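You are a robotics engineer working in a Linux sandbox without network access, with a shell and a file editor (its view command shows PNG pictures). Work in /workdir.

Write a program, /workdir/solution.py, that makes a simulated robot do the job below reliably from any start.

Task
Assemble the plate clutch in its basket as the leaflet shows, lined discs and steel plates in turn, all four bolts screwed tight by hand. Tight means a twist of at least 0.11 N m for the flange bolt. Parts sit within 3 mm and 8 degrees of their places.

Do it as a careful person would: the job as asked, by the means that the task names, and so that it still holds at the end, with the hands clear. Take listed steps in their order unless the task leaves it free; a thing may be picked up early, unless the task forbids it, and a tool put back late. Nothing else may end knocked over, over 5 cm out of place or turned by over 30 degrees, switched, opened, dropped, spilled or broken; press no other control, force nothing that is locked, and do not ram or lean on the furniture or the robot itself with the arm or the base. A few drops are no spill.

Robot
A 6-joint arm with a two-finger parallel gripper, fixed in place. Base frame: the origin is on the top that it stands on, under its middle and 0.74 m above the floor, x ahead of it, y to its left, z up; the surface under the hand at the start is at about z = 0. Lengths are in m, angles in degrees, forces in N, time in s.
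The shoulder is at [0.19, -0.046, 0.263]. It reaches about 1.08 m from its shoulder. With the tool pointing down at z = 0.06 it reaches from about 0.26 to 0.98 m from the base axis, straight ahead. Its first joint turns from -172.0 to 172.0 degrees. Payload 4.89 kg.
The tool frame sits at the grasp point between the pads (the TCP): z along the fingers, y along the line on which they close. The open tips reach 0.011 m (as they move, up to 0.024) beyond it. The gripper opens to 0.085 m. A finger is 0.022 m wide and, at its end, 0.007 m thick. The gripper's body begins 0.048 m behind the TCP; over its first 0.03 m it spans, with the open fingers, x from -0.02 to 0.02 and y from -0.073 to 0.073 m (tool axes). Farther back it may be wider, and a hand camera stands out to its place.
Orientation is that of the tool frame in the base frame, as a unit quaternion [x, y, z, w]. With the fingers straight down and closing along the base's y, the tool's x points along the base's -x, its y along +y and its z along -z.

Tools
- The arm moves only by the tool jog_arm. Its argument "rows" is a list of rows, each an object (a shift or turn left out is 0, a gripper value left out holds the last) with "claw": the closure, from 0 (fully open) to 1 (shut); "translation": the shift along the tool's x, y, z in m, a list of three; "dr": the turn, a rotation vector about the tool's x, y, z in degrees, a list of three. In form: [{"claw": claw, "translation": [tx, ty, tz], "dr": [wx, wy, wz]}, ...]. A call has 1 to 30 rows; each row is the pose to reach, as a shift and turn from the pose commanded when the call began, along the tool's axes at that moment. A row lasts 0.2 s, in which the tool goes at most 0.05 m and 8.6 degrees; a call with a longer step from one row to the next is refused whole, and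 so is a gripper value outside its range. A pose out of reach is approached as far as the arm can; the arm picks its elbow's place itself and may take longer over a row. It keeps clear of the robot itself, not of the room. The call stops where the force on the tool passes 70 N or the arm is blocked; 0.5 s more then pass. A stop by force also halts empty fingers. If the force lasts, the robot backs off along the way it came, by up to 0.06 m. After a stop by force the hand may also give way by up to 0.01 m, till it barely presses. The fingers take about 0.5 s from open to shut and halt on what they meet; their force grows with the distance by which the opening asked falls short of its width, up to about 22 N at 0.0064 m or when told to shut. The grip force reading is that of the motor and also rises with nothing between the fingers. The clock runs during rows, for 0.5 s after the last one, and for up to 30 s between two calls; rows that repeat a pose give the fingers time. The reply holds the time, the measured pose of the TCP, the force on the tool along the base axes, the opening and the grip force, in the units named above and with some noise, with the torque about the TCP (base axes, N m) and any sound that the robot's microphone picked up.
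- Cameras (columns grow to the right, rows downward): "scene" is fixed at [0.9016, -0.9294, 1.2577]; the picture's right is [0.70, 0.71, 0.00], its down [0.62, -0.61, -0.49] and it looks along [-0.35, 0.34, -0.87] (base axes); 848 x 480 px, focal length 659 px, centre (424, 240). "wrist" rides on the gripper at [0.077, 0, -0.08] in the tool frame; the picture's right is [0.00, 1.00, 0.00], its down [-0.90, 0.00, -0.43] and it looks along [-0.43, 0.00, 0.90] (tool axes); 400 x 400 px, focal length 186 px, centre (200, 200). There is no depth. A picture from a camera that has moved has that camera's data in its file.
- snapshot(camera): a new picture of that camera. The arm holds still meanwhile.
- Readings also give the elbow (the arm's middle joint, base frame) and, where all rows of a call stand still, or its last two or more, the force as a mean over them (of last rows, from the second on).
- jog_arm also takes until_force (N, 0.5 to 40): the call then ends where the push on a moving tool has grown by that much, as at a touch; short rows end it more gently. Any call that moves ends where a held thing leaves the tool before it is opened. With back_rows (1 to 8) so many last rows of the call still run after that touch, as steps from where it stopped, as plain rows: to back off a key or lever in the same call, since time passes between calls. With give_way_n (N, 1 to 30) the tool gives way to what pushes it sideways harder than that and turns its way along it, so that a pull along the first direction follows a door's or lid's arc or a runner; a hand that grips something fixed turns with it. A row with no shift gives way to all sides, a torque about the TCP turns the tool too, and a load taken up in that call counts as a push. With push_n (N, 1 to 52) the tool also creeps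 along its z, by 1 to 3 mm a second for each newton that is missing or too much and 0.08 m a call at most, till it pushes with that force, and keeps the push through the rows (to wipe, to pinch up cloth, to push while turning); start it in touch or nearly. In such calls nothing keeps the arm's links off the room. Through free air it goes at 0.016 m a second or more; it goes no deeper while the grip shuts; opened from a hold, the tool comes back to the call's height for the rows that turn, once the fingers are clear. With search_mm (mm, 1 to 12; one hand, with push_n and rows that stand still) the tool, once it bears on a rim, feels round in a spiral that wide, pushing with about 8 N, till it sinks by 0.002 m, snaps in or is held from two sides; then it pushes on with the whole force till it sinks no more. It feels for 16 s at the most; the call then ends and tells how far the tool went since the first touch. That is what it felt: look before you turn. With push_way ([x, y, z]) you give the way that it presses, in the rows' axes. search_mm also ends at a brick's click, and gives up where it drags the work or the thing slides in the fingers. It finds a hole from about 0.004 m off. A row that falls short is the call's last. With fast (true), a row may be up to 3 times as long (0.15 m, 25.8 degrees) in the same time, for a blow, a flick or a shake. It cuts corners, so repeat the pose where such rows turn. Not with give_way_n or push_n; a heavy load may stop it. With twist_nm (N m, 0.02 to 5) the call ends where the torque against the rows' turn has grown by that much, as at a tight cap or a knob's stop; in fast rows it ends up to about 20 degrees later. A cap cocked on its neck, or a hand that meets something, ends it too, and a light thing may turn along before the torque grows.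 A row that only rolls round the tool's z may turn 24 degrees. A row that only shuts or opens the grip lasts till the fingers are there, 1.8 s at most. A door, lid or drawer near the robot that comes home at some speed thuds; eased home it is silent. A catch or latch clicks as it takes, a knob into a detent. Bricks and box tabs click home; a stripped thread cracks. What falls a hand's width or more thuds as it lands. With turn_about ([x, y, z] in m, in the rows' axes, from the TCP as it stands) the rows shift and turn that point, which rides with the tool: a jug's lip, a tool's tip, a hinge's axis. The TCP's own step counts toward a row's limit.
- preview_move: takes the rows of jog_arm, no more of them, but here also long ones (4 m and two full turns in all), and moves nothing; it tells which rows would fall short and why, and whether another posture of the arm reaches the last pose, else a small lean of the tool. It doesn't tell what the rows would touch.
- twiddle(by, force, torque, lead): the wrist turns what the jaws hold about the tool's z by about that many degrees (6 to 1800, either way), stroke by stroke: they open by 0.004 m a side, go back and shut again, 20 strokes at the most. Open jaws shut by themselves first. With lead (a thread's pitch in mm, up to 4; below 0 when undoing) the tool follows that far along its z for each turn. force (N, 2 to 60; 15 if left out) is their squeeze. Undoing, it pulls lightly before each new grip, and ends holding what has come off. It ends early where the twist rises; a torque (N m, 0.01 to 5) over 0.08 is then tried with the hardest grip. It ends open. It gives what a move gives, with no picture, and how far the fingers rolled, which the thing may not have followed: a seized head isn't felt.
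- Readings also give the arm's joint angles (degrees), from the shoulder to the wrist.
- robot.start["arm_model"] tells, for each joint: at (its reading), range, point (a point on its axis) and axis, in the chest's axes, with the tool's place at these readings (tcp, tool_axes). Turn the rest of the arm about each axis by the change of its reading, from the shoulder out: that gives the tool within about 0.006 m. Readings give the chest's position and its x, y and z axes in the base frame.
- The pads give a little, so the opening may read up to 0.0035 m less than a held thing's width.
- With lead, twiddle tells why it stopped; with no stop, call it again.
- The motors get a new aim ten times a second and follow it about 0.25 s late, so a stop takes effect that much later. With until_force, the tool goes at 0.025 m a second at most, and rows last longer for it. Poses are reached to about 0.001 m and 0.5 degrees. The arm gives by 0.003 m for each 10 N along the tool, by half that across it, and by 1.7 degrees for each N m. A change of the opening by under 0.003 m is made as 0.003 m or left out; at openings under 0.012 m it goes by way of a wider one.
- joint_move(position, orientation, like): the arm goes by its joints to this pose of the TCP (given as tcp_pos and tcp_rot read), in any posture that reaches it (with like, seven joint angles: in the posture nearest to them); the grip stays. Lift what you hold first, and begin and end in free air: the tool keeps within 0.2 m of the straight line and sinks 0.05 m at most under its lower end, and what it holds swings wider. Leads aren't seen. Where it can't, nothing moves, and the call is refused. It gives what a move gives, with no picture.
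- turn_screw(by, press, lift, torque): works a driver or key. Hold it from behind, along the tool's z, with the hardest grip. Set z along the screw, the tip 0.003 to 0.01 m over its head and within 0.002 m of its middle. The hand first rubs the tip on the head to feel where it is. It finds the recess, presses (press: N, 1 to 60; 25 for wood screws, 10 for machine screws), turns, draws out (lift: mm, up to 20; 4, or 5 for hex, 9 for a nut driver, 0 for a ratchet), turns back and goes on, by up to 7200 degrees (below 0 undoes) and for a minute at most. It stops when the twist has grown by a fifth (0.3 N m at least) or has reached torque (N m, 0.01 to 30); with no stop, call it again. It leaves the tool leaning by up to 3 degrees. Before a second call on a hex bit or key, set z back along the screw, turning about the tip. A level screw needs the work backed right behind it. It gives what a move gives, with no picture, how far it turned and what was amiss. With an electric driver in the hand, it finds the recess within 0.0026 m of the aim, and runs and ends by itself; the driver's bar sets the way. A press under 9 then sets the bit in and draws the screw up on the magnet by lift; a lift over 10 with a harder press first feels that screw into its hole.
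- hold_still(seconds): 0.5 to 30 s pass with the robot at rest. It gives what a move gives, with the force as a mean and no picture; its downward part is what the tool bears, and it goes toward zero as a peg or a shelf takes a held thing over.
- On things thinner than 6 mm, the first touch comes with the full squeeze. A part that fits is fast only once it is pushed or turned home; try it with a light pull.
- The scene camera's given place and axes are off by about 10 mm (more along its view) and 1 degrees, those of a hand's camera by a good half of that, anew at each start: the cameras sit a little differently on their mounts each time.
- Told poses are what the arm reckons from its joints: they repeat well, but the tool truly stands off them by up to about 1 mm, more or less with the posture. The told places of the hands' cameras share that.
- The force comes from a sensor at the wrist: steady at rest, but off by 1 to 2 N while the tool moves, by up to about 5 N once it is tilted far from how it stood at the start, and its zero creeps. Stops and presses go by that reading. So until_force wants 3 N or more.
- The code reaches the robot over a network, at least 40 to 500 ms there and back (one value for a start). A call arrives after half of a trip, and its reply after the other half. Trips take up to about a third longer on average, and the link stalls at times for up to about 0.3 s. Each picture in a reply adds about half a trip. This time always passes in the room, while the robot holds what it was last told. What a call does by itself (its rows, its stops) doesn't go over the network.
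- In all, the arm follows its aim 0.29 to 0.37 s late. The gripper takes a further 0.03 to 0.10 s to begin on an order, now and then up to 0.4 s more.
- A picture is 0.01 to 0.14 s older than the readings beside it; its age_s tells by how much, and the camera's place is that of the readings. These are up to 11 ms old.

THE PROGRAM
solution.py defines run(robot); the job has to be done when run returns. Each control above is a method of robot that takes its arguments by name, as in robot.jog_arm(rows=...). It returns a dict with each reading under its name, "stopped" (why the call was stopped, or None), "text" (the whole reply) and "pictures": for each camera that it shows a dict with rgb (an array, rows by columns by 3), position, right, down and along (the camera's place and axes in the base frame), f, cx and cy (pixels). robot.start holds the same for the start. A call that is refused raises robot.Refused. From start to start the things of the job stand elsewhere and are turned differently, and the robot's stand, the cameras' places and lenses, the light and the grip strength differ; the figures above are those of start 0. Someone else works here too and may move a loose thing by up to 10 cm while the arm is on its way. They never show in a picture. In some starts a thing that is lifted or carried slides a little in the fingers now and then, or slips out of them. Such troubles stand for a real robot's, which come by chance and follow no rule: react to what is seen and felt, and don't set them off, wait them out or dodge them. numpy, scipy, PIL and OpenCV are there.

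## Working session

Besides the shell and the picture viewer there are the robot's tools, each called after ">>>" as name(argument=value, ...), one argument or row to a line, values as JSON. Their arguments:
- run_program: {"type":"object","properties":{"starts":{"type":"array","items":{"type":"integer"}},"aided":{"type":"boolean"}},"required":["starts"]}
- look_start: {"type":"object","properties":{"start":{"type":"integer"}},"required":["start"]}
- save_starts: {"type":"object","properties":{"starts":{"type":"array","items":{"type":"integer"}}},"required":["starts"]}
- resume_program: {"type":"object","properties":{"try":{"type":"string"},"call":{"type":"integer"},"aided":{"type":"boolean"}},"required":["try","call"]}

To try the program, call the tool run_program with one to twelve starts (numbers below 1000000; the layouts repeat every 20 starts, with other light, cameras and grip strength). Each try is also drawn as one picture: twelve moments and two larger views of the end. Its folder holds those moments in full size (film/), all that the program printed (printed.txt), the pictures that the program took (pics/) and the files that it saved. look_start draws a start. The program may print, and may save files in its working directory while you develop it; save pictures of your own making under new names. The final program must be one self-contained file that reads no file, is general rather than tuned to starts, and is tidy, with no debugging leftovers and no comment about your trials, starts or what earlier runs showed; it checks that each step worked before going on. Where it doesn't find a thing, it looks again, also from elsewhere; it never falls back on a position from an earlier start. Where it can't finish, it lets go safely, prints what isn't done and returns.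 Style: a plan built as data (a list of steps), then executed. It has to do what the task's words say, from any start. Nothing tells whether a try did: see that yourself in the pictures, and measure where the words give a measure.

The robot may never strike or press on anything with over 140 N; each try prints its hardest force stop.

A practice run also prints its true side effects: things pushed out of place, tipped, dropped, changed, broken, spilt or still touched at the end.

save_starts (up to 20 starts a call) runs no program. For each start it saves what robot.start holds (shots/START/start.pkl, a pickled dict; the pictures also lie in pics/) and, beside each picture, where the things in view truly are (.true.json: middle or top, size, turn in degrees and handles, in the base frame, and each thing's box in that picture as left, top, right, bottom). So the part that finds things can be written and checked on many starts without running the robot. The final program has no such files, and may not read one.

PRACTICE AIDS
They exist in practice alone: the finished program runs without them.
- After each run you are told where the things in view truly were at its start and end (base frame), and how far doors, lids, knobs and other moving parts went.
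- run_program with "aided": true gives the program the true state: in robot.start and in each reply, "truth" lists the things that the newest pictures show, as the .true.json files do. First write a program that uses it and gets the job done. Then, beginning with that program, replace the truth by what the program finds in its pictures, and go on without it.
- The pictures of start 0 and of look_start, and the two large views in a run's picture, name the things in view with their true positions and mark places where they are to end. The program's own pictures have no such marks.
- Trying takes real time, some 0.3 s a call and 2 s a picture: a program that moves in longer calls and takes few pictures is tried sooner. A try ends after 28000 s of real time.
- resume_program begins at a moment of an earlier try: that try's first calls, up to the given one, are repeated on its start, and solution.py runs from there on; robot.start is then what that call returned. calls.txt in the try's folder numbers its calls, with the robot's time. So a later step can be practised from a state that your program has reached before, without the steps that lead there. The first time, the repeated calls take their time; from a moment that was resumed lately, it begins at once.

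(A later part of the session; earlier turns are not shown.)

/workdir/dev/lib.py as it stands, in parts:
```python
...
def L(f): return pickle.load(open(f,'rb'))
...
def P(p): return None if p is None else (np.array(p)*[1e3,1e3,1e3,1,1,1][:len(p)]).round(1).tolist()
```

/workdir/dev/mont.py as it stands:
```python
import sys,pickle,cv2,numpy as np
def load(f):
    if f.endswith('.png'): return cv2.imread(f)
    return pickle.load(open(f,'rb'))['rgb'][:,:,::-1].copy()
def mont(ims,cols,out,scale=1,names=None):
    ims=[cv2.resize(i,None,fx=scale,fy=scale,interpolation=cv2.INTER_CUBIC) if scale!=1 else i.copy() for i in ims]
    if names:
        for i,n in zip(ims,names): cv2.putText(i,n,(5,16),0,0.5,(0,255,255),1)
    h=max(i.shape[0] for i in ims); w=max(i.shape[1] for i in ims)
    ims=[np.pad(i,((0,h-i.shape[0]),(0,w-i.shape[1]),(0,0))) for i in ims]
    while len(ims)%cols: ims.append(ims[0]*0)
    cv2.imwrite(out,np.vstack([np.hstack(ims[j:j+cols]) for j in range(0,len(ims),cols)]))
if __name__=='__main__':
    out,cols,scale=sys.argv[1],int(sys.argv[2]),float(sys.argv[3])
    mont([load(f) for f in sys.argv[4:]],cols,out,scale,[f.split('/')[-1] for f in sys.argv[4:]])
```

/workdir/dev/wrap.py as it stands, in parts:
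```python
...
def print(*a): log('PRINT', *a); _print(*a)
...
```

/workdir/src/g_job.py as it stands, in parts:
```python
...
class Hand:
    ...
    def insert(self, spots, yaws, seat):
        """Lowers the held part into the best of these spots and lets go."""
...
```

View /workdir/v/e.png

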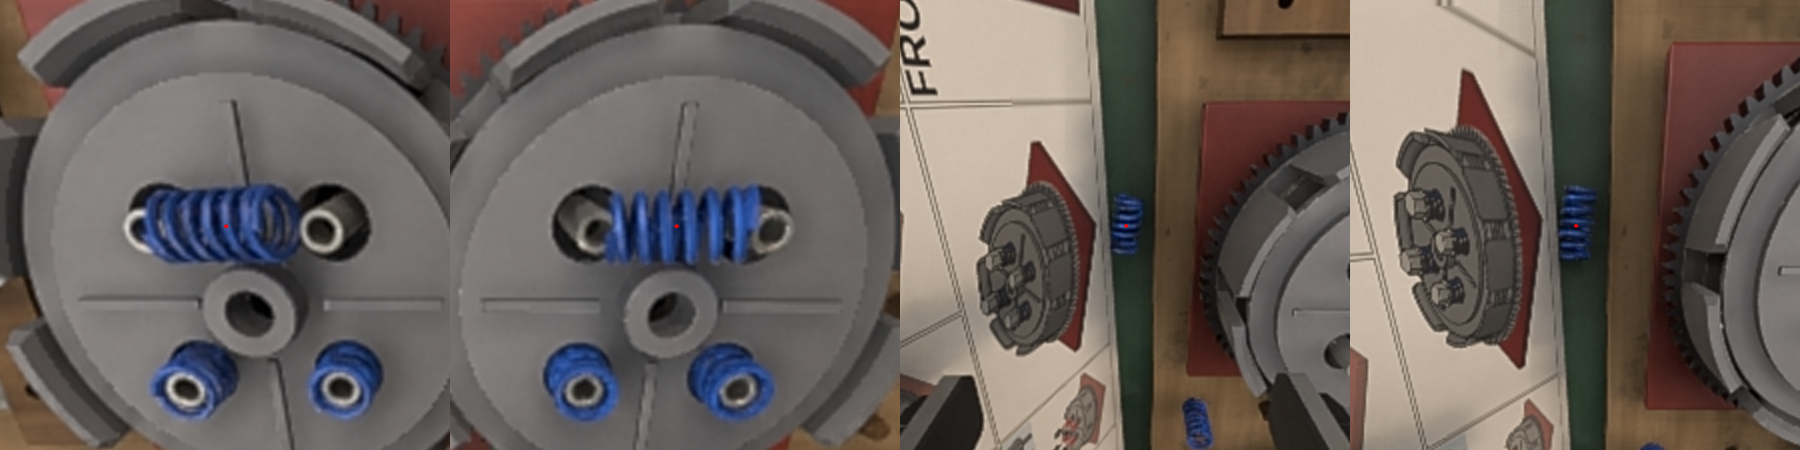

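```bash
cd /workdir; grep -h '# things' runs/032_start144/log.txt | tr '|' '\n' | grep 'spring'; python3 - <<'E'
import sys; sys.path.insert(0,'dev')
from lib import *
for k in (4,5,6):
    d=L(f'runs/032_start144/state{k:02d}.pkl'); print(d['step'],d['loose'],[(P(p),round(s,2)) for kk,p,s in d['things'] if kk==6])
E
grep -n -A12 'STEP spring 3' runs/032_start144/log.txt | cut -c1-200
```

```text
 spring [377, -526, 27, 0, 0] 0.69 
 spring [341, -533, 27, 0, 0] 0.77 
 spring [498, -355, 27, 0, 0] 0.75 
 spring [258, -520, 27, 0, 0] 0.79 
 spring [341, -533, 27, 0, 0] 0.75 
 spring [469, -397, 20, 180, 89] 0.71 
spring 1 [0, 0, 4, 3, 0, 1, 4, 4] [([376.6, -525.6, 27.0, 0.0, 0.0, 0.0], 0.69), ([340.9, -533.0, 27.0, 0.0, 0.0, 0.0], 0.77), ([498.2, -355.2, 27.0, 0.0, 0.0, 0.0], 0.75), ([257.9, -519.9, 27.0, 0.0, 0.0, 0.0], 0.79)]
spring 2 [0, 0, 4, 3, 0, 1, 3, 4] [([340.9, -533.0, 27.0, 0.0, 0.0, 0.0], 0.77), ([498.2, -355.2, 27.0, 0.0, 0.0, 0.0], 0.75), ([339.8, -533.8, 27.0, 0.0, 0.0, 0.0], 0.79), ([466.8, -396.7, 18.3, 180.3, 89.6, 0.0], 0.73)]
spring 3 [0, 0, 4, 3, 0, 1, 2, 4] [([340.9, -533.0, 27.0, 0.0, 0.0, 0.0], 0.77), ([339.8, -533.8, 27.0, 0.0, 0.0, 0.0], 0.79), ([466.8, -396.7, 18.3, 180.3, 89.6, 0.0], 0.73)]
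221:#### STEP spring 3 159
222-PRINT spring 3: no spring is within reach
223-160 t292 2 [ 269.7 -414.7  165.2] s-0 l0 j101 F [0.5, 0.3, -0.5] Tz -0.02 w49.9 g0
224-161 t294 4 [ 270.5 -415.2  126. ] s0 l0 j100 F [0.0, 0.1, 0.0] Tz 0.01 w49.9 g0
225-162 SNAP
226-# centre [ 346.8 -416.    68.     2.5    0.     0. ] err [-0.2 -1.   0. ] yaw -0.5 tilt 0 set()
227-# check False [([0.367, -0.434, 0.076], 0), ([0.327, -0.398, 0.076], 0)] []
228-# survey 2
229-163 t296 1 [ 270.2 -414.9  163.8] s0 l0 j100 F [-0.1, 0.3, -0.7] Tz -0.01 w49.9 g0
230-164 t299 9 [ 298.4 -715.4  188.4] s-0 l0 j98 F [-0.4, 0.5, 0.4] Tz 0.0 w84.7 g0
231-165 SNAP
232-166 t302 7 [ 299.9 -514.9  190.1] s-0 l0 j102 F [0.0, 0.0, -0.3] Tz 0.01 w84.7 g0
233-167 SNAP
```

```bash
cd /workdir; wc -l src/*; cat src/a_head.py src/b_parts.py
```

```text
  141 src/a_head.py
  160 src/b_parts.py
  329 src/c_see.py
  227 src/d_arm.py
  315 src/e_bench.py
  134 src/f_grasp.py
  503 src/g_job.py
   53 src/h_plan.py
 1862 total
"""Assembles the plate clutch: washer, splined centre, discs and plates in turn, push piece, cover, springs, bolts.

The scene camera finds the board. The hand camera is calibrated on the basket and then measures every part by
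fitting its known edges. Lengths are in m and angles in degrees. The pose of a part is [x, y, z, yaw, pitch, roll]
of its middle in the base frame.
"""
from contextlib import suppress
from dataclasses import dataclass
from functools import cache, cached_property
from itertools import product

import cv2
import numpy as np
from scipy.optimize import least_squares
from scipy.spatial.transform import Rotation as Rot

X, Y, Z, YAW, PITCH, ROLL = range(6)
UP = np.array([0.0, 0.0, 1.0])


# ---------------------------------------------------------------- geometry

def heading(angle):
    """The level unit vector that points at this angle."""
    return np.array([np.cos(np.radians(angle)), np.sin(np.radians(angle)), 0.0])


def unit(vector):
    return vector / (np.linalg.norm(vector) + 1e-12)


def bearing(vector):
    return float(np.degrees(np.arctan2(vector[1], vector[0])))


def wrap(angle, period=360.0):
    return (angle + period / 2) % period - period / 2


def apart(a, b):
    """The level distance between two points or poses."""
    return float(np.hypot(a[X] - b[X], a[Y] - b[Y]))


def axes_of(pose):
    return Rot.from_euler('ZYX', pose[YAW:], degrees=True)


def placed(points, pose):
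    """Points of a part, in the base frame."""
    return np.asarray(points) @ axes_of(pose).as_matrix().T + pose[:3]


@dataclass(frozen=True, eq=False)
class Frame:
    """The place and axes of the tool or of a part."""
    place: np.ndarray
    axes: Rot

    @staticmethod
    def of(pose):
        return Frame(np.array(pose[:3], float), axes_of(pose))

    @staticmethod
    def tool(place, side, lean=0.0):
        """Fingers down, the hand camera toward the bearing `side`; a positive lean lays the wrist over to that side."""
        return Frame(np.array(place, float), Rot.from_euler('ZY', [side + 180.0, 180.0 - lean], degrees=True))

    @property
    def pose(self):
        (xx, _, _), (xy, _, _), (xz, yz, zz) = self.axes.as_matrix()
        return np.append(self.place, np.degrees([np.arctan2(xy, xx), np.arctan2(-xz, np.hypot(xx, xy)),
                                                 np.arctan2(yz, zz)]))

    @property
    def side(self):
        return bearing(self.axes.apply([0, 1, 0])) + 90.0

    @property
    def tilt(self):
        """How far its z axis is off the vertical."""
        return float(np.degrees(np.arccos(min(1.0, abs(self.axes.apply(UP)[Z])))))

    def __mul__(self, other):
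        return Frame(self.apply(other.place), self.axes * other.axes)

    def inv(self):
        return Frame(-self.axes.inv().apply(self.place), self.axes.inv())

    def apply(self, points):
        return self.axes.apply(points) + self.place

    def shifted(self, shift):
        return Frame(self.place + shift, self.axes)

    def at_height(self, z):
        return self.shifted((z - self.place[Z]) * UP)

    def turned(self, angle):
        return Frame(self.place, Rot.from_euler('z', angle, degrees=True) * self.axes)

    def toward(self, other, share):
        return Frame(self.place + share * (other.place - self.place),
                     self.axes * Rot.from_rotvec(share * (self.axes.inv() * other.axes).as_rotvec()))

    def angle_to(self, other):
        return float(np.degrees((self.axes.inv() * other.axes).magnitude()))


def fingertip(width):
    """How far the fingertips reach beyond the TCP at this opening."""
    return float(np.sqrt(0.0576 ** 2 - (width / 2 - 0.0054) ** 2) - 0.0331)


def box(xs, ys, zs):
    return np.array(list(product(xs, ys, zs)), float)


def gripper_hulls(width):
    """The corners of convex pieces that make up the gripper, in the tool frame."""
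    end, gap = fingertip(width), width / 2
    pad = box((-0.011, 0.011), (gap, gap + 0.007), (end,))
    back = box((-0.011, 0.011), (gap, gap + 0.014), (end - 0.012, end - 0.038))
    inner = [box((-0.0195, 0.0195), (gap + 0.001, gap + 0.014), (end - 0.039,)),
             box((-0.0195, 0.0195), (0.006, 0.022), (-0.078,))]
    outer = [box((-0.0135, 0.0135), (gap + 0.01, gap + 0.03), (end - 0.044,)),
             box((-0.0135, 0.0135), (0.04, 0.048 + 0.6 * gap), (-0.065, -0.078))]
    pieces = [np.vstack(piece) for piece in ([pad, back], inner, outer)]
    body = np.vstack([box((-0.02, 0.02), (-0.035, 0.035), (-0.048,)), box((-0.038, 0.038), (-0.038, 0.038), (-0.08,))])
    return pieces + [piece * [1, -1, 1] for piece in pieces] + [body]


@cache
def hand_points(width):
    """Points all over the gripper, its camera and the wrist, in the tool frame."""
    hulls = gripper_hulls(width) + [box((0.03, 0.1), (-0.045, 0.045), (-0.06, -0.1)),
                                    box((-0.042, 0.042), (-0.042, 0.042), (-0.1, -0.3))]
    between = [hull[:, None] * share + hull * (1 - share) for hull in hulls for share in (0.25, 0.5)]
    return np.unique(np.vstack([points.reshape(-1, 3) for points in between]).round(4), axis=0)


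# ---------------------------------------------------------------- the parts

def arc(radius, z, start=0.0, end=360.0, at=(0.0, 0.0)):
    """Edge points (place and direction) along a level arc."""
    count = max(2, round(np.radians(end - start) * np.sqrt(radius / 0.0005)))
    angle = np.radians(start + (np.arange(count) + 0.5) * (end - start) / count)
    cos, sin = np.cos(angle), np.sin(angle)
    return np.column_stack([at[0] + radius * cos, at[1] + radius * sin, 0 * cos + z, -sin, cos, 0 * cos])


def line(start, end, count):
    """Edge points (place and direction) along a straight line."""
    start, way = np.array(start, float), np.subtract(end, start)
    places = start + np.outer((np.arange(count) + 0.5) / count, way)
    return np.hstack([places, np.tile(way / np.linalg.norm(way), (count, 1))])


def sides(inner, outer, half_width, z, count=2):
    """Both sides of a radial bar or slot."""
    return np.vstack([line((inner, y, z), (outer, y, z), count) for y in (-half_width, half_width)])


def around(count, *edges, phase=0.0):
    """Copies of the edges, evenly spaced round the axis."""
    flat = np.vstack(edges).reshape(-1, 3)
    turns = [Rot.from_euler('z', phase + 360.0 * k / count, degrees=True) for k in range(count)]
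    return np.vstack([turn.apply(flat).reshape(-1, 6) for turn in turns])


@dataclass(frozen=True, eq=False)
class Flat:
    """A part that is known by the sharp edges of its upper faces."""
    name: str
    circles: tuple = ()     # (radius, z) of the edges that are the same at any turn, the outermost first
    marks: tuple = ()       # its other edges
    period: float = 360.0   # it looks the same after this turn
    bore: float = 0.0
    radius: float = 0.0
    height: float = 0.0
    profile: tuple = ()     # (inner radius, outer radius, top) of each step, if it is not just a ring

    @cached_property
    def edges(self):
        return np.vstack([arc(*circle) for circle in self.circles] + list(self.marks))

    @cached_property
    def outline(self):
        return Flat(self.name, self.circles)

    @property
    def turning(self):
        """The entries of its pose that tell its turn: none for a plain round part."""
        return (YAW,) if self.period < 360 else ()

    def turns(self, span, step):
        return np.arange(-span, span + step / 2, step) if self.turning else (0.0,)


@dataclass(frozen=True, eq=False)
class Turned:
    """A small round part that is known by its colour and its silhouette."""
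    name: str
    steps: tuple            # (bottom, top, radius) of each cylinder
    colour: str
    shade: int              # -1 if it is darker than the board, 1 if it is lighter
    pitches: tuple          # at which it can rest on a level surface

    @cached_property
    def rims(self):
        angles = np.radians(np.arange(0, 360, 22.5))
        return np.array([[(radius * np.cos(angle), radius * np.sin(angle), z) for z in ends for angle in angles]
                         for *ends, radius in self.steps])

    @property
    def height(self):
        return 2 * self.steps[-1][1]

    @property
    def centroid(self):
        """The middle of its silhouette from the side, along its axis."""
        bottom, top, radius = np.transpose(self.steps)
        return float(np.average((bottom + top) / 2, weights=(top - bottom) * radius))

    def drop(self, pitch):
        """How far its lowest point lies under its middle."""
        return float(-placed(self.rims, [0, 0, 0, 0, pitch, 0])[..., Z].min())


def solid(x, y, half_x, half_y, top, yaw=0.0):
    """An upright block that stands on the table."""
    return np.array([x, y, top, yaw, half_x, half_y, 0.0, -1.0])


def cylinder(place, radius, top, bore=0.0):
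    """An upright solid that is round, and hollow if it has a bore."""
    return np.array([place[X], place[Y], top, 0.0, 0.0, 0.0, radius, bore or -1.0])


def beside(points, solids):
    """How far each point lies beside each solid, in plan (below 0 inside)."""
    x, y, _, yaw, half_x, half_y, radius, bore = np.transpose(solids)
    dx, dy = points[..., X, None] - x, points[..., Y, None] - y
    cos, sin = np.cos(np.radians(yaw)), np.sin(np.radians(yaw))
    u, v = abs(dx * cos + dy * sin) - half_x, abs(dy * cos - dx * sin) - half_y
    outside = np.hypot(np.maximum(u, 0), np.maximum(v, 0)) + np.minimum(np.maximum(u, v), 0) - radius
    return np.maximum(outside, bore - np.hypot(dx, dy))


def gaps(points, solids):
    """How far each point is from the nearest solid (below 0 inside)."""
    level, above = beside(points, solids), points[..., Z, None] - solids[:, Z]
    return (np.hypot(np.maximum(level, 0), np.maximum(above, 0)) + np.minimum(np.maximum(level, above), 0)).min(axis=-1)


# The board and its fittings, measured from the basket's axis along the board's edges.
BOARD_TOP = 0.012
BOARD = solid(0.075, 0.0, 0.17, 0.43, BOARD_TOP)
STANDS = [(x, y) for x in (-0.01, 0.16) for y in (-0.355, -0.211, 0.211, 0.355) if x < 0 or y < 0.3]
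STAND_TOP = 0.024
RIDGE = solid(0.2, 0.035, 0.024, 0.004, 0.02)
POST_CIRCLE, SHAFT_TOP, CENTRE_RIM = 0.0265, 0.0677, 0.074
POST_BEARINGS = (135.0, 225.0, 45.0, 315.0)     # those come first that a level hand gets at worst
LEDGES = [BOARD, solid(0, 0, 0.074, 0.074, 0.022), solid(0.026, 0.11, 0.093, 0.011, 0.027),
          solid(0.2, 0.105, 0.012, 0.012, 0.0265), cylinder((0, 0), 0.067, 0.0455), cylinder((0, 0), 0.0105, SHAFT_TOP),
          cylinder((0, 0), 0.067, 0.081, 0.0625)]
FITTINGS = (LEDGES[1:] + [RIDGE, cylinder((0, 0), 0.074, 0.044)]
            + [cylinder((x, -0.11), 0.0045, 0.022) for x in (-0.067, -0.019, 0.029, 0.077)]
            + [solid(*(0.052 * heading(angle))[:2] + stand, 0.014, 0.0055, STAND_TOP, angle)
               for stand in STANDS for angle in (60, 180, 300)])

POST_END = np.vstack([arc(radius, 0.02, at=(POST_CIRCLE, 0)) for radius in (0.0027, 0.00465)])
BASKET = Flat('basket', ((0.008, SHAFT_TOP), (0.003, SHAFT_TOP)),
              (around(8, arc(0.063, 0.08, 9, 36), arc(0.0664, 0.08, 9, 36), arc(0.0035, 0.0455, at=(0.04, 0))),), 45.0)
WASHER = Flat('centre washer', ((0.019, 0.0), (0.011, 0.0)), bore=0.011, radius=0.019, height=0.002)
CENTRE = Flat('splined centre', ((0.0598, -0.0164), (0.042, 0.0057), (0.039, 0.0057), (0.0136, -0.0025)),
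              (around(4, POST_END, phase=45.0),), 90.0, radius=0.06, height=0.04,
              profile=((0, 0.06, -0.016), (0.039, 0.0455, 0.006), (0, 0.0136, -0.0025)))
DISC = Flat('lined disc', ((0.0464, 0.0005),),
            (around(24, sides(0.05, 0.056, 0.0011, 0.001, 1)),
             around(8, arc(0.06, 0.0005, 8, 37), sides(0.061, 0.066, 0.006, 0.0005),
                    line((0.066, -0.005, 0.0005), (0.066, 0.005, 0.0005), 3))),
            45.0, bore=0.0464, radius=0.0665, height=0.003)
PLATE = Flat('steel plate', ((0.0597, 0.0003),),
             (around(20, arc(0.0455, 0.0, -3, 3), arc(0.0425, 0.0, 6, 12), sides(0.043, 0.045, 0.0033, 0.0, 1)),),
             18.0, bore=0.0425, radius=0.06, height=0.002)
COVER = Flat('spring cover', ((0.0598, -0.001), (0.0496, 0.0045), (0.0105, 0.014), (0.005, 0.014)),
             (around(4, arc(0.0085, 0.0045, at=(POST_CIRCLE, 0)), phase=45.0),
              around(4, sides(0.017, 0.044, 0.0013, 0.006, 5))),
             90.0, radius=0.06, height=0.029, profile=((0, 0.06, -0.001), (0, 0.05, 0.006), (0, 0.0105, 0.0145)))
PUSH_PIECE = Turned('push piece', ((-0.0175, -0.0055, 0.00275), (-0.0055, -0.0025, 0.009), (-0.0025, 0.0175, 0.005)),
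                    'grey', -1, (0.0, 103.0, 63.0, 180.0))
SPRING = Turned('spring', ((-0.015, 0.015, 0.008),), 'blue', 0, (0.0, 90.0))
BOLT = Turned('flange bolt', ((-0.013, 0.001, 0.003), (0.001, 0.003, 0.009), (0.003, 0.013, 0.007)),
              'grey', 1, (0.0, 106.0, 67.0, 180.0))
WHOLE_CLUTCH = Turned('clutch', ((0.03, 0.082, 0.068), (0.082, 0.108, 0.036)), 'grey', 0, ())
RINGS = (DISC, PLATE)
KIT = {WASHER: 1, CENTRE: 1, DISC: 4, PLATE: 3, PUSH_PIECE: 1, COVER: 1, SPRING: 4, BOLT: 4}
SOCKETS = {BOLT: [(x, 0.11, 0.026) for x in (-0.047, 0.001, 0.049, 0.097)], PUSH_PIECE: [(0.2, 0.105, 0.032)]}
```

```bash
cd /workdir; cat src/c_see.py
```

```text
# ---------------------------------------------------------------- pictures

def sample(image, pixels):
    """The image's values at these pixels (an array of any shape that ends in column, row)."""
    grid = np.asarray(pixels, np.float32).reshape(-1, pixels.shape[-2], 2)
    values = cv2.remap(image, grid, None, cv2.INTER_LINEAR, borderMode=cv2.BORDER_CONSTANT)
    return values.reshape(pixels.shape[:-1] + image.shape[2:])


def disc(radius):
    return cv2.getStructuringElement(cv2.MORPH_ELLIPSE, (2 * round(radius) + 1,) * 2)


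def slopes(image):
    return (cv2.Scharr(image, cv2.CV_32F, 1, 0, scale=1 / 32), cv2.Scharr(image, cv2.CV_32F, 0, 1, scale=1 / 32))


def edge_field(image, faint):
    """Per pixel: cosine and sine of twice the direction across the edge there, fading out on faint edges."""
    du, dv = slopes(image)
    uu, vv, uv = (du * du).sum(-1), (dv * dv).sum(-1), (du * dv).sum(-1)
    return np.dstack([uu - vv, 2 * uv]) / (uu + vv + faint ** 2)[..., None]


class View:
    """A picture and its camera. `mount` corrects the camera's told place and turn, `white` its colour cast."""

    def __init__(self, picture, hand=None, mount=(0.0,) * 6, white=(1.0, 1.0, 1.0)):
        self.picture, self.hand = picture, hand
        self.rgb = np.asarray(picture['rgb'], np.float32) / np.asarray(white, np.float32)
        self.remount(mount)

    def remount(self, mount):
        told = Rot.from_matrix(np.column_stack([self.picture[key] for key in ('right', 'down', 'along')]))
        self.position = np.asarray(self.picture['position']) + told.apply(np.array(mount[:3]))
        self.axes = (told * Rot.from_rotvec(np.array(mount[3:]))).as_matrix()

    def project(self, points):
        seen = (points - self.position) @ self.axes
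        centre = np.array([self.picture['cx'], self.picture['cy']]) - 0.5
        return seen[..., :2] / np.maximum(seen[..., 2:], 0.005) * self.picture['f'] + centre

    def ground(self, pixels, z):
        """The points at height z that these pixels show."""
        flat = (np.asarray(pixels, float) + 0.5 - [self.picture['cx'], self.picture['cy']]) / self.picture['f']
        rays = np.concatenate([flat, np.ones_like(flat[..., :1])], axis=-1) @ self.axes.T
        return self.position + rays * (z - self.position[Z]) / rays[..., 2:]

    def trace(self, edges, pose):
        """The pixels of a part's edge points and the unit normals there."""
        pixels = self.project(placed(edges[:, :3], pose))
        way = self.project(placed(edges[:, :3] + 1e-4 * edges[:, 3:], pose)) - pixels
        return pixels, way[:, ::-1] * [1, -1] / (np.linalg.norm(way, axis=1, keepdims=True) + 1e-12)

    @cached_property
    def clear(self):
        """1 where the picture shows the room, 0 on the gripper and the border."""
        mask = np.pad(np.ones(np.subtract(self.rgb.shape[:2], 6), np.float32), 3)
        if self.hand is not None:
            tool, width = self.hand
            for hull in gripper_hulls(width):
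                corners = np.rint(self.project(tool.apply(hull))).astype(np.int32)
                cv2.fillConvexPoly(mask, cv2.convexHull(corners), 0.0)
        return cv2.erode(mask, np.ones((3, 3), np.uint8))

    @cached_property
    def tones(self):
        """Brightness and two colour differences on a logarithmic scale, so that shade matters little."""
        red, green, blue = np.moveaxis(np.log(cv2.GaussianBlur(self.rgb, (0, 0), 0.6) + 20), -1, 0)
        return np.dstack([(red + green + blue) / 3, red - blue, green - (red + blue) / 2])

    @cached_property
    def tone_slopes(self):
        return slopes(self.tones)

    @cached_property
    def edges(self):
        return edge_field(self.tones, 0.02)

    @cached_property
    def colours(self):
        """How surely each pixel is grey metal, zinc (a trace greener than the clutch), blue, green, or bare ground."""
        red, green, blue = np.moveaxis(cv2.GaussianBlur(self.rgb, (0, 0), 0.6), -1, 0)
        total = red + green + blue + 30
        warm, leafy = (red - blue) / total, (green - (red + blue) / 2) / total
        tint = np.hypot(np.where(warm > 0, warm, 0.6 * warm), 1.8 * leafy)
        paint = cv2.morphologyEx(np.clip((-warm - 0.04 - np.maximum(leafy, 0)) / 0.15, 0, 1), cv2.MORPH_CLOSE, disc(2))
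        wood = np.minimum((warm - 0.05) / 0.05, (0.06 - abs(leafy)) / 0.02)
        table = np.clip((leafy - 0.02) / 0.03, 0, 1) * (green > red)
        metal = np.clip((0.115 - tint) / 0.08, 0, 1) * (1 - cv2.dilate(paint, disc(3)))
        zinc = np.clip((cv2.GaussianBlur(self.tones[..., 2], (0, 0), 1.3) - 0.003) / 0.011, 0, 1)
        return dict(grey=metal, zinc=zinc * cv2.erode(metal, disc(1)), blue=paint, green=table,
                    bare=np.clip(np.maximum(wood, table), 0, 1))

    @cached_property
    def bulk(self):
        """1 on and next to whatever is too big to be a small part."""
        size = 0.0135 * self.picture['f'] / self.position[Z]
        filled = ((self.colours['bare'] < 0.5) & (self.colours['blue'] < 0.3)).astype(np.uint8)
        return cv2.dilate(cv2.morphologyEx(filled, cv2.MORPH_OPEN, disc(size)), disc(2))

    def shows(self, point):
        return bool(sample(self.clear, self.project(np.reshape(point[:3], (1, 3))))[0] > 0.99)

    def brightness(self, edges, pose):
        return sample(self.tones[..., 0], self.project(placed(edges[:, :3], pose)))

    def agreement(self, part, pose, shifts):
        """For each shift of the pose: how well each edge point is borne out, and whether it is in sight."""
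        normals = self.trace(part.edges, pose)[1]
        pixels = self.project(placed(part.edges[:, :3], pose) + shifts[:, None])
        double = np.column_stack([normals[:, 0] ** 2 - normals[:, 1] ** 2, 2 * normals[:, 0] * normals[:, 1]])
        return (sample(self.edges, pixels) * double).sum(-1), sample(self.clear, pixels) > 0.99

    def match(self, part, pose, reach):
        """The edge points in sight, with the nearby strong edge of the picture, its normal and a weight."""
        pixels, normals = self.trace(part.edges, pose)
        steps = np.arange(-reach, reach + 0.01, 0.125)
        probes = pixels[:, None] + steps[:, None] * normals[:, None]
        du, dv = (sample(slope, probes) for slope in self.tone_slopes)
        strength = np.linalg.norm(du * normals[:, None, :1] + dv * normals[:, None, 1:], axis=-1)
        strength = cv2.GaussianBlur(strength, (17, 1), 3.0)
        peaks = (strength[:, 1:-1] >= strength[:, :-2]) & (strength[:, 1:-1] > strength[:, 2:])
        best = 1 + np.argmax(peaks * strength[:, 1:-1] * np.exp(-(steps[1:-1] / reach) ** 2), axis=1)
        rows = np.arange(len(pixels))
        keep = peaks.any(axis=1) & (sample(self.clear, probes).min(axis=1) > 0.99)
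        weights = strength[rows, best] / np.hypot(strength[rows, best], 0.04)
        return part.edges[keep, :3], probes[rows, best][keep], normals[keep], weights[keep]


def score(part, pose, views, shifts=np.zeros((1, 3))):
    """How well the views bear a flat part out (about 0 not at all, 1 fully), for each shift of the pose."""
    results = [view.agreement(part, pose, shifts) for view in views]
    total = sum((good * seen).sum(axis=1) for good, seen in results)
    return total / np.maximum(sum(seen.sum(axis=1) for _, seen in results), 0.5 * len(part.edges))


def pattern_scores(pattern, views, points):
    """How well the views that look down on each of these points show the pattern there."""
    total, count = np.zeros(len(points)), np.zeros(len(points))
    for view in views:
        near = np.flatnonzero(np.linalg.norm(points[:, :2] - view.position[:2], axis=1) < 0.7 * view.position[Z])
        if len(near):
            under = np.array([*view.position[:2], 0, 0, 0, 0])
            good, seen = view.agreement(pattern, under, points[near] - under[:3])
            total[near] += (good * seen).sum(axis=1)
            count[near] += seen.sum(axis=1)
    return total / np.maximum(count, 0.8 * len(pattern.edges))


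def misfit(marks, views, pose):
    """Weighted distances in pixels between a part's edge points and the edges that they were matched with."""
    return np.concatenate([((view.project(placed(points, pose)) - pixels) * normals).sum(axis=1) * weights
                           for view, (points, pixels, normals, weights) in zip(views, marks)])


def fit(part, pose, views, free, reaches=(3.0, 2.0, 1.5)):
    """Refines the entries `free` of the pose until the part's edges lie on those in the views."""
    pose, free = np.array(pose, float), list(free)
    units = np.array([0.001, 0.001, 0.001, 1.0, 1.0, 1.0])[free]
    for reach in reaches:
        marks = [view.match(part, pose, reach) for view in views]

        def moved(change):
            result = pose.copy()
            result[free] += change * units
            return result

        pose = moved(least_squares(lambda change: np.append(misfit(marks, views, moved(change)), 0.1 * change),
                                   np.zeros(len(free)), loss='cauchy', f_scale=reach / 4, ftol=1e-4, max_nfev=12).x)
    return pose


def scan(part, pose, views, span, step, yaws=(0.0,), heights=(0.0,)):
    """The best pose on a grid round the given one, and its score."""
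    ticks = np.arange(-span, span + step / 2, step)
    shifts = box(ticks, ticks, heights)
    best = (-np.inf, pose)
    for yaw in yaws:
        turned = pose + [0, 0, 0, yaw, 0, 0]
        scores = score(part, turned, views, shifts)
        if scores.max() > best[0]:
            best = (scores.max(), turned + [*shifts[scores.argmax()], 0, 0, 0])
    return best[1], float(best[0])


def fit_slanted(part, pose, views, span, heights):
    """The best pose of a flat part round the given one, at any slant: its circles are fitted first, then its turn."""
    def merit(guess):
        return score(part, guess, views)[0]

    def refined(guess):
        frame = Frame.of(fit(part.outline, guess, views, (X, Y, Z, PITCH, ROLL), (4.0, 3.0, 1.5)))
        turns = [(frame * Frame.of([0, 0, 0, turn, 0, 0])).pose for turn in part.turns(part.period / 2, 1.5)]
        return fit(part, max(turns, key=merit), views, (X, Y, Z, PITCH, ROLL) + part.turning, (2.0, 1.5))

    slants = np.linspace(-1, 1, 5) * (36.0 if part is WASHER else 20.0)
    rough = [scan(part.outline, np.array([*pose[:3], 0, *slant]), views, span, 0.002, heights=heights)
             for slant in product(slants, slants)]
    return max((refined(guess) for guess, _ in sorted(rough, key=lambda found: -found[1])[:3]), key=merit)


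def plainer(part, level, tilted, views):
    """The level pose, unless the tilted one explains the views clearly better."""
    return tilted if score(part, tilted, views) > score(part, level, views) + 0.04 else level


class Patch:
    """The pixels of one view round a small part, to be compared with its silhouette."""

    def __init__(self, view, point, colour, hidden):
        self.view = view
        self.scale = view.picture['f'] / ((point[:3] - view.position) @ view.axes[:, 2])
        spread = view.project(point[:3] + box(*[(-0.021, 0.021)] * 3))
        (left, top), (right, bottom) = np.clip([spread.min(axis=0), spread.max(axis=0)], 0, 399).astype(int)
        stride = max(1, round(0.0011 * self.scale))
        rows, columns = (grid.ravel() for grid in np.mgrid[top:bottom + 1:stride, left:right + 1:stride])
        self.pixels = np.column_stack([columns, rows]).astype(np.float32)
        self.colour = view.colours[colour][rows, columns]
        self.known = (view.clear * (1 - hidden))[rows, columns]
        self.tone, self.bare = view.tones[rows, columns, 0], view.colours['bare'][rows, columns]

    def shade(self):
        """How much lighter the coloured pixels are than the bare ones, on a logarithmic scale."""
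        inner, outer = self.colour * self.known > 0.7, self.bare * self.known > 0.7
        return np.median(self.tone[inner]) - np.median(self.tone[outer]) if inner.any() and outer.any() else 0.0

    def outside(self, part, pose, floor):
        """How many pixels each pixel lies outside the silhouette of what stands over the floor."""
        rims = placed(part.rims, pose)
        rims[..., Z] = np.maximum(rims[..., Z], floor)
        corners = self.view.project(rims).astype(np.float32)
        angles = np.radians(bearing(corners[-1, -1] - corners[0, 15]) + np.arange(0, 360, 22.5))
        ways = np.array([np.cos(angles), np.sin(angles)], np.float32)
        along = ways.T @ self.pixels.T
        return np.min([(along - limit[:, None]).max(axis=0) for limit in (corners @ ways).max(axis=1)], axis=0)

    def misfit(self, part, pose, floor):
        drawn = 0.5 - 0.5 * np.tanh(self.outside(part, pose, floor) / 1.2)
        return (drawn - self.colour) * self.known

    def in_sight(self, part, pose, floor):
        """The share of the silhouette that nothing hides."""
        inside = self.outside(part, pose, floor) < 0
        return float(self.known @ inside / (inside.sum() + 1))

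    def overlap(self, part, pose, floor):
        """What the silhouette and the colour near it have in common, and what they cover together."""
        outside = self.outside(part, pose, floor)
        drawn, near = 0.5 - 0.5 * np.tanh(outside / 1.2), outside < 0.004 * self.scale
        return np.array([np.minimum(drawn, self.colour) @ self.known,
                         np.maximum(drawn, self.colour * near) @ self.known + 0.25 * drawn @ (1 - self.known)])


def likeness(part, pose, patches, floor):
    """How well the patches bear a small part out (0 not at all, about 0.9 fully)."""
    common, together = sum(patch.overlap(part, pose, floor) for patch in patches)
    return float(common / (together + 5.0))


def fit_silhouette(part, pose, patches, floor, free):
    """Refines the entries `free` of a small part's pose. Returns the pose and what is left unexplained."""
    free, units = list(free), np.array([0.001, 0.001, 0.001, 4.0, 4.0, 4.0])
    stiffness = np.array([0.05, 0.05, 1.5, 0.05, 4.0, 0.05])

    def moved(change):
        result = np.array(pose, float)
        result[free] += change * units[free]
        return result

    def residual(change):
        return np.concatenate([patch.misfit(part, moved(change), floor) for patch in patches] + [change * stiffness[free]])

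    def slope(change):
        here = residual(change)
        return np.column_stack([(residual(change + 0.2 * way) - here) / 0.2 for way in np.eye(len(free))])

    result = least_squares(residual, np.zeros(len(free)), slope, ftol=2e-3, max_nfev=10, x_scale=3.0)
    return moved(result.x), float(result.cost)


def calibrate(views, basket):
    """The hand camera's mount and the basket's pose, from views of the empty basket from several sides."""
    marks = []
    for view in views:
        pose = scan(BASKET, basket, [view], 0.021, 0.0015, heights=np.arange(-0.015, 0.016, 0.003))[0]
        pose = scan(BASKET, pose, [view], 0.002, 0.0005, np.arange(-6, 6.1, 1.0), (-0.0015, 0, 0.0015))[0]
        marks.append(view.match(BASKET, fit(BASKET, pose, [view], (X, Y, Z, YAW)), 1.5))

    def apply(change):
        for view in views:
            view.remount(0.001 * change[3:] * [1, 1, 1, 5, 5, 5])
        return basket + [0.001 * change[0], 0.001 * change[1], 0, change[2], 0, 0]

    change = np.zeros(9)
    for spread in (2.0, 0.5, 0.3):
        change = least_squares(lambda c: np.append(misfit(marks, views, apply(c)), 0.05 * c), change,
                               loss='cauchy', f_scale=spread, ftol=1e-5).x
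        pose = apply(change)
        marks = [view.match(BASKET, pose, 1.5) for view in views]
    return 0.001 * change[3:] * [1, 1, 1, 5, 5, 5], pose


def find_board(view):
    """The basket's rough pose, its yaw being the board's, and a score: a red plate on a wooden oblong on green."""
    step = 0.008
    xs, ys = np.arange(-0.8, 1.6, step), np.arange(-1.6, 1.6, step)
    pixels = view.project(box(xs, ys, (BOARD_TOP,)).reshape(len(xs), len(ys), 3))
    red, green, blue = np.moveaxis(sample(cv2.GaussianBlur(view.rgb, (0, 0), 1.0), pixels), -1, 0)
    scale = sample(view.clear, pixels) / (red + green + 10)
    wood = np.clip((red - green) * scale / 0.1, -1, 1)
    paint = np.clip(((red - 2 * green + blue) * scale - 0.08) / 0.1, 0, 1)
    ticks = np.arange(-70, 71) * step
    grid = box(ticks, ticks, (0,)).reshape(len(ticks), -1, 3)
    radius = np.linalg.norm(grid, axis=-1)
    rim, middle = (radius > 0.06) & (radius < 0.09), radius < 0.035
    plate = cv2.filter2D(paint, -1, rim / rim.sum() - middle / middle.sum())
    best = (-np.inf, None)
    for yaw in np.arange(0.0, 360.0, 2.0):
        outside = beside(grid @ Rot.from_euler('z', yaw, degrees=True).as_matrix(), [BOARD])[..., 0]
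        inner, border = (outside < 0) & (outside > -0.03), (outside > 0) & (outside < 0.03)
        scores = np.sqrt(np.maximum(cv2.filter2D(wood, -1, inner / inner.sum() - border / border.sum()), 0)
                         * np.maximum(plate, 0))
        i, j = np.unravel_index(scores.argmax(), scores.shape)
        if scores[i, j] > best[0]:
            best = (float(scores[i, j]), np.array([xs[i], ys[j], 0.0, wrap(yaw), 0.0, 0.0]))
    return best[1], best[0]
```

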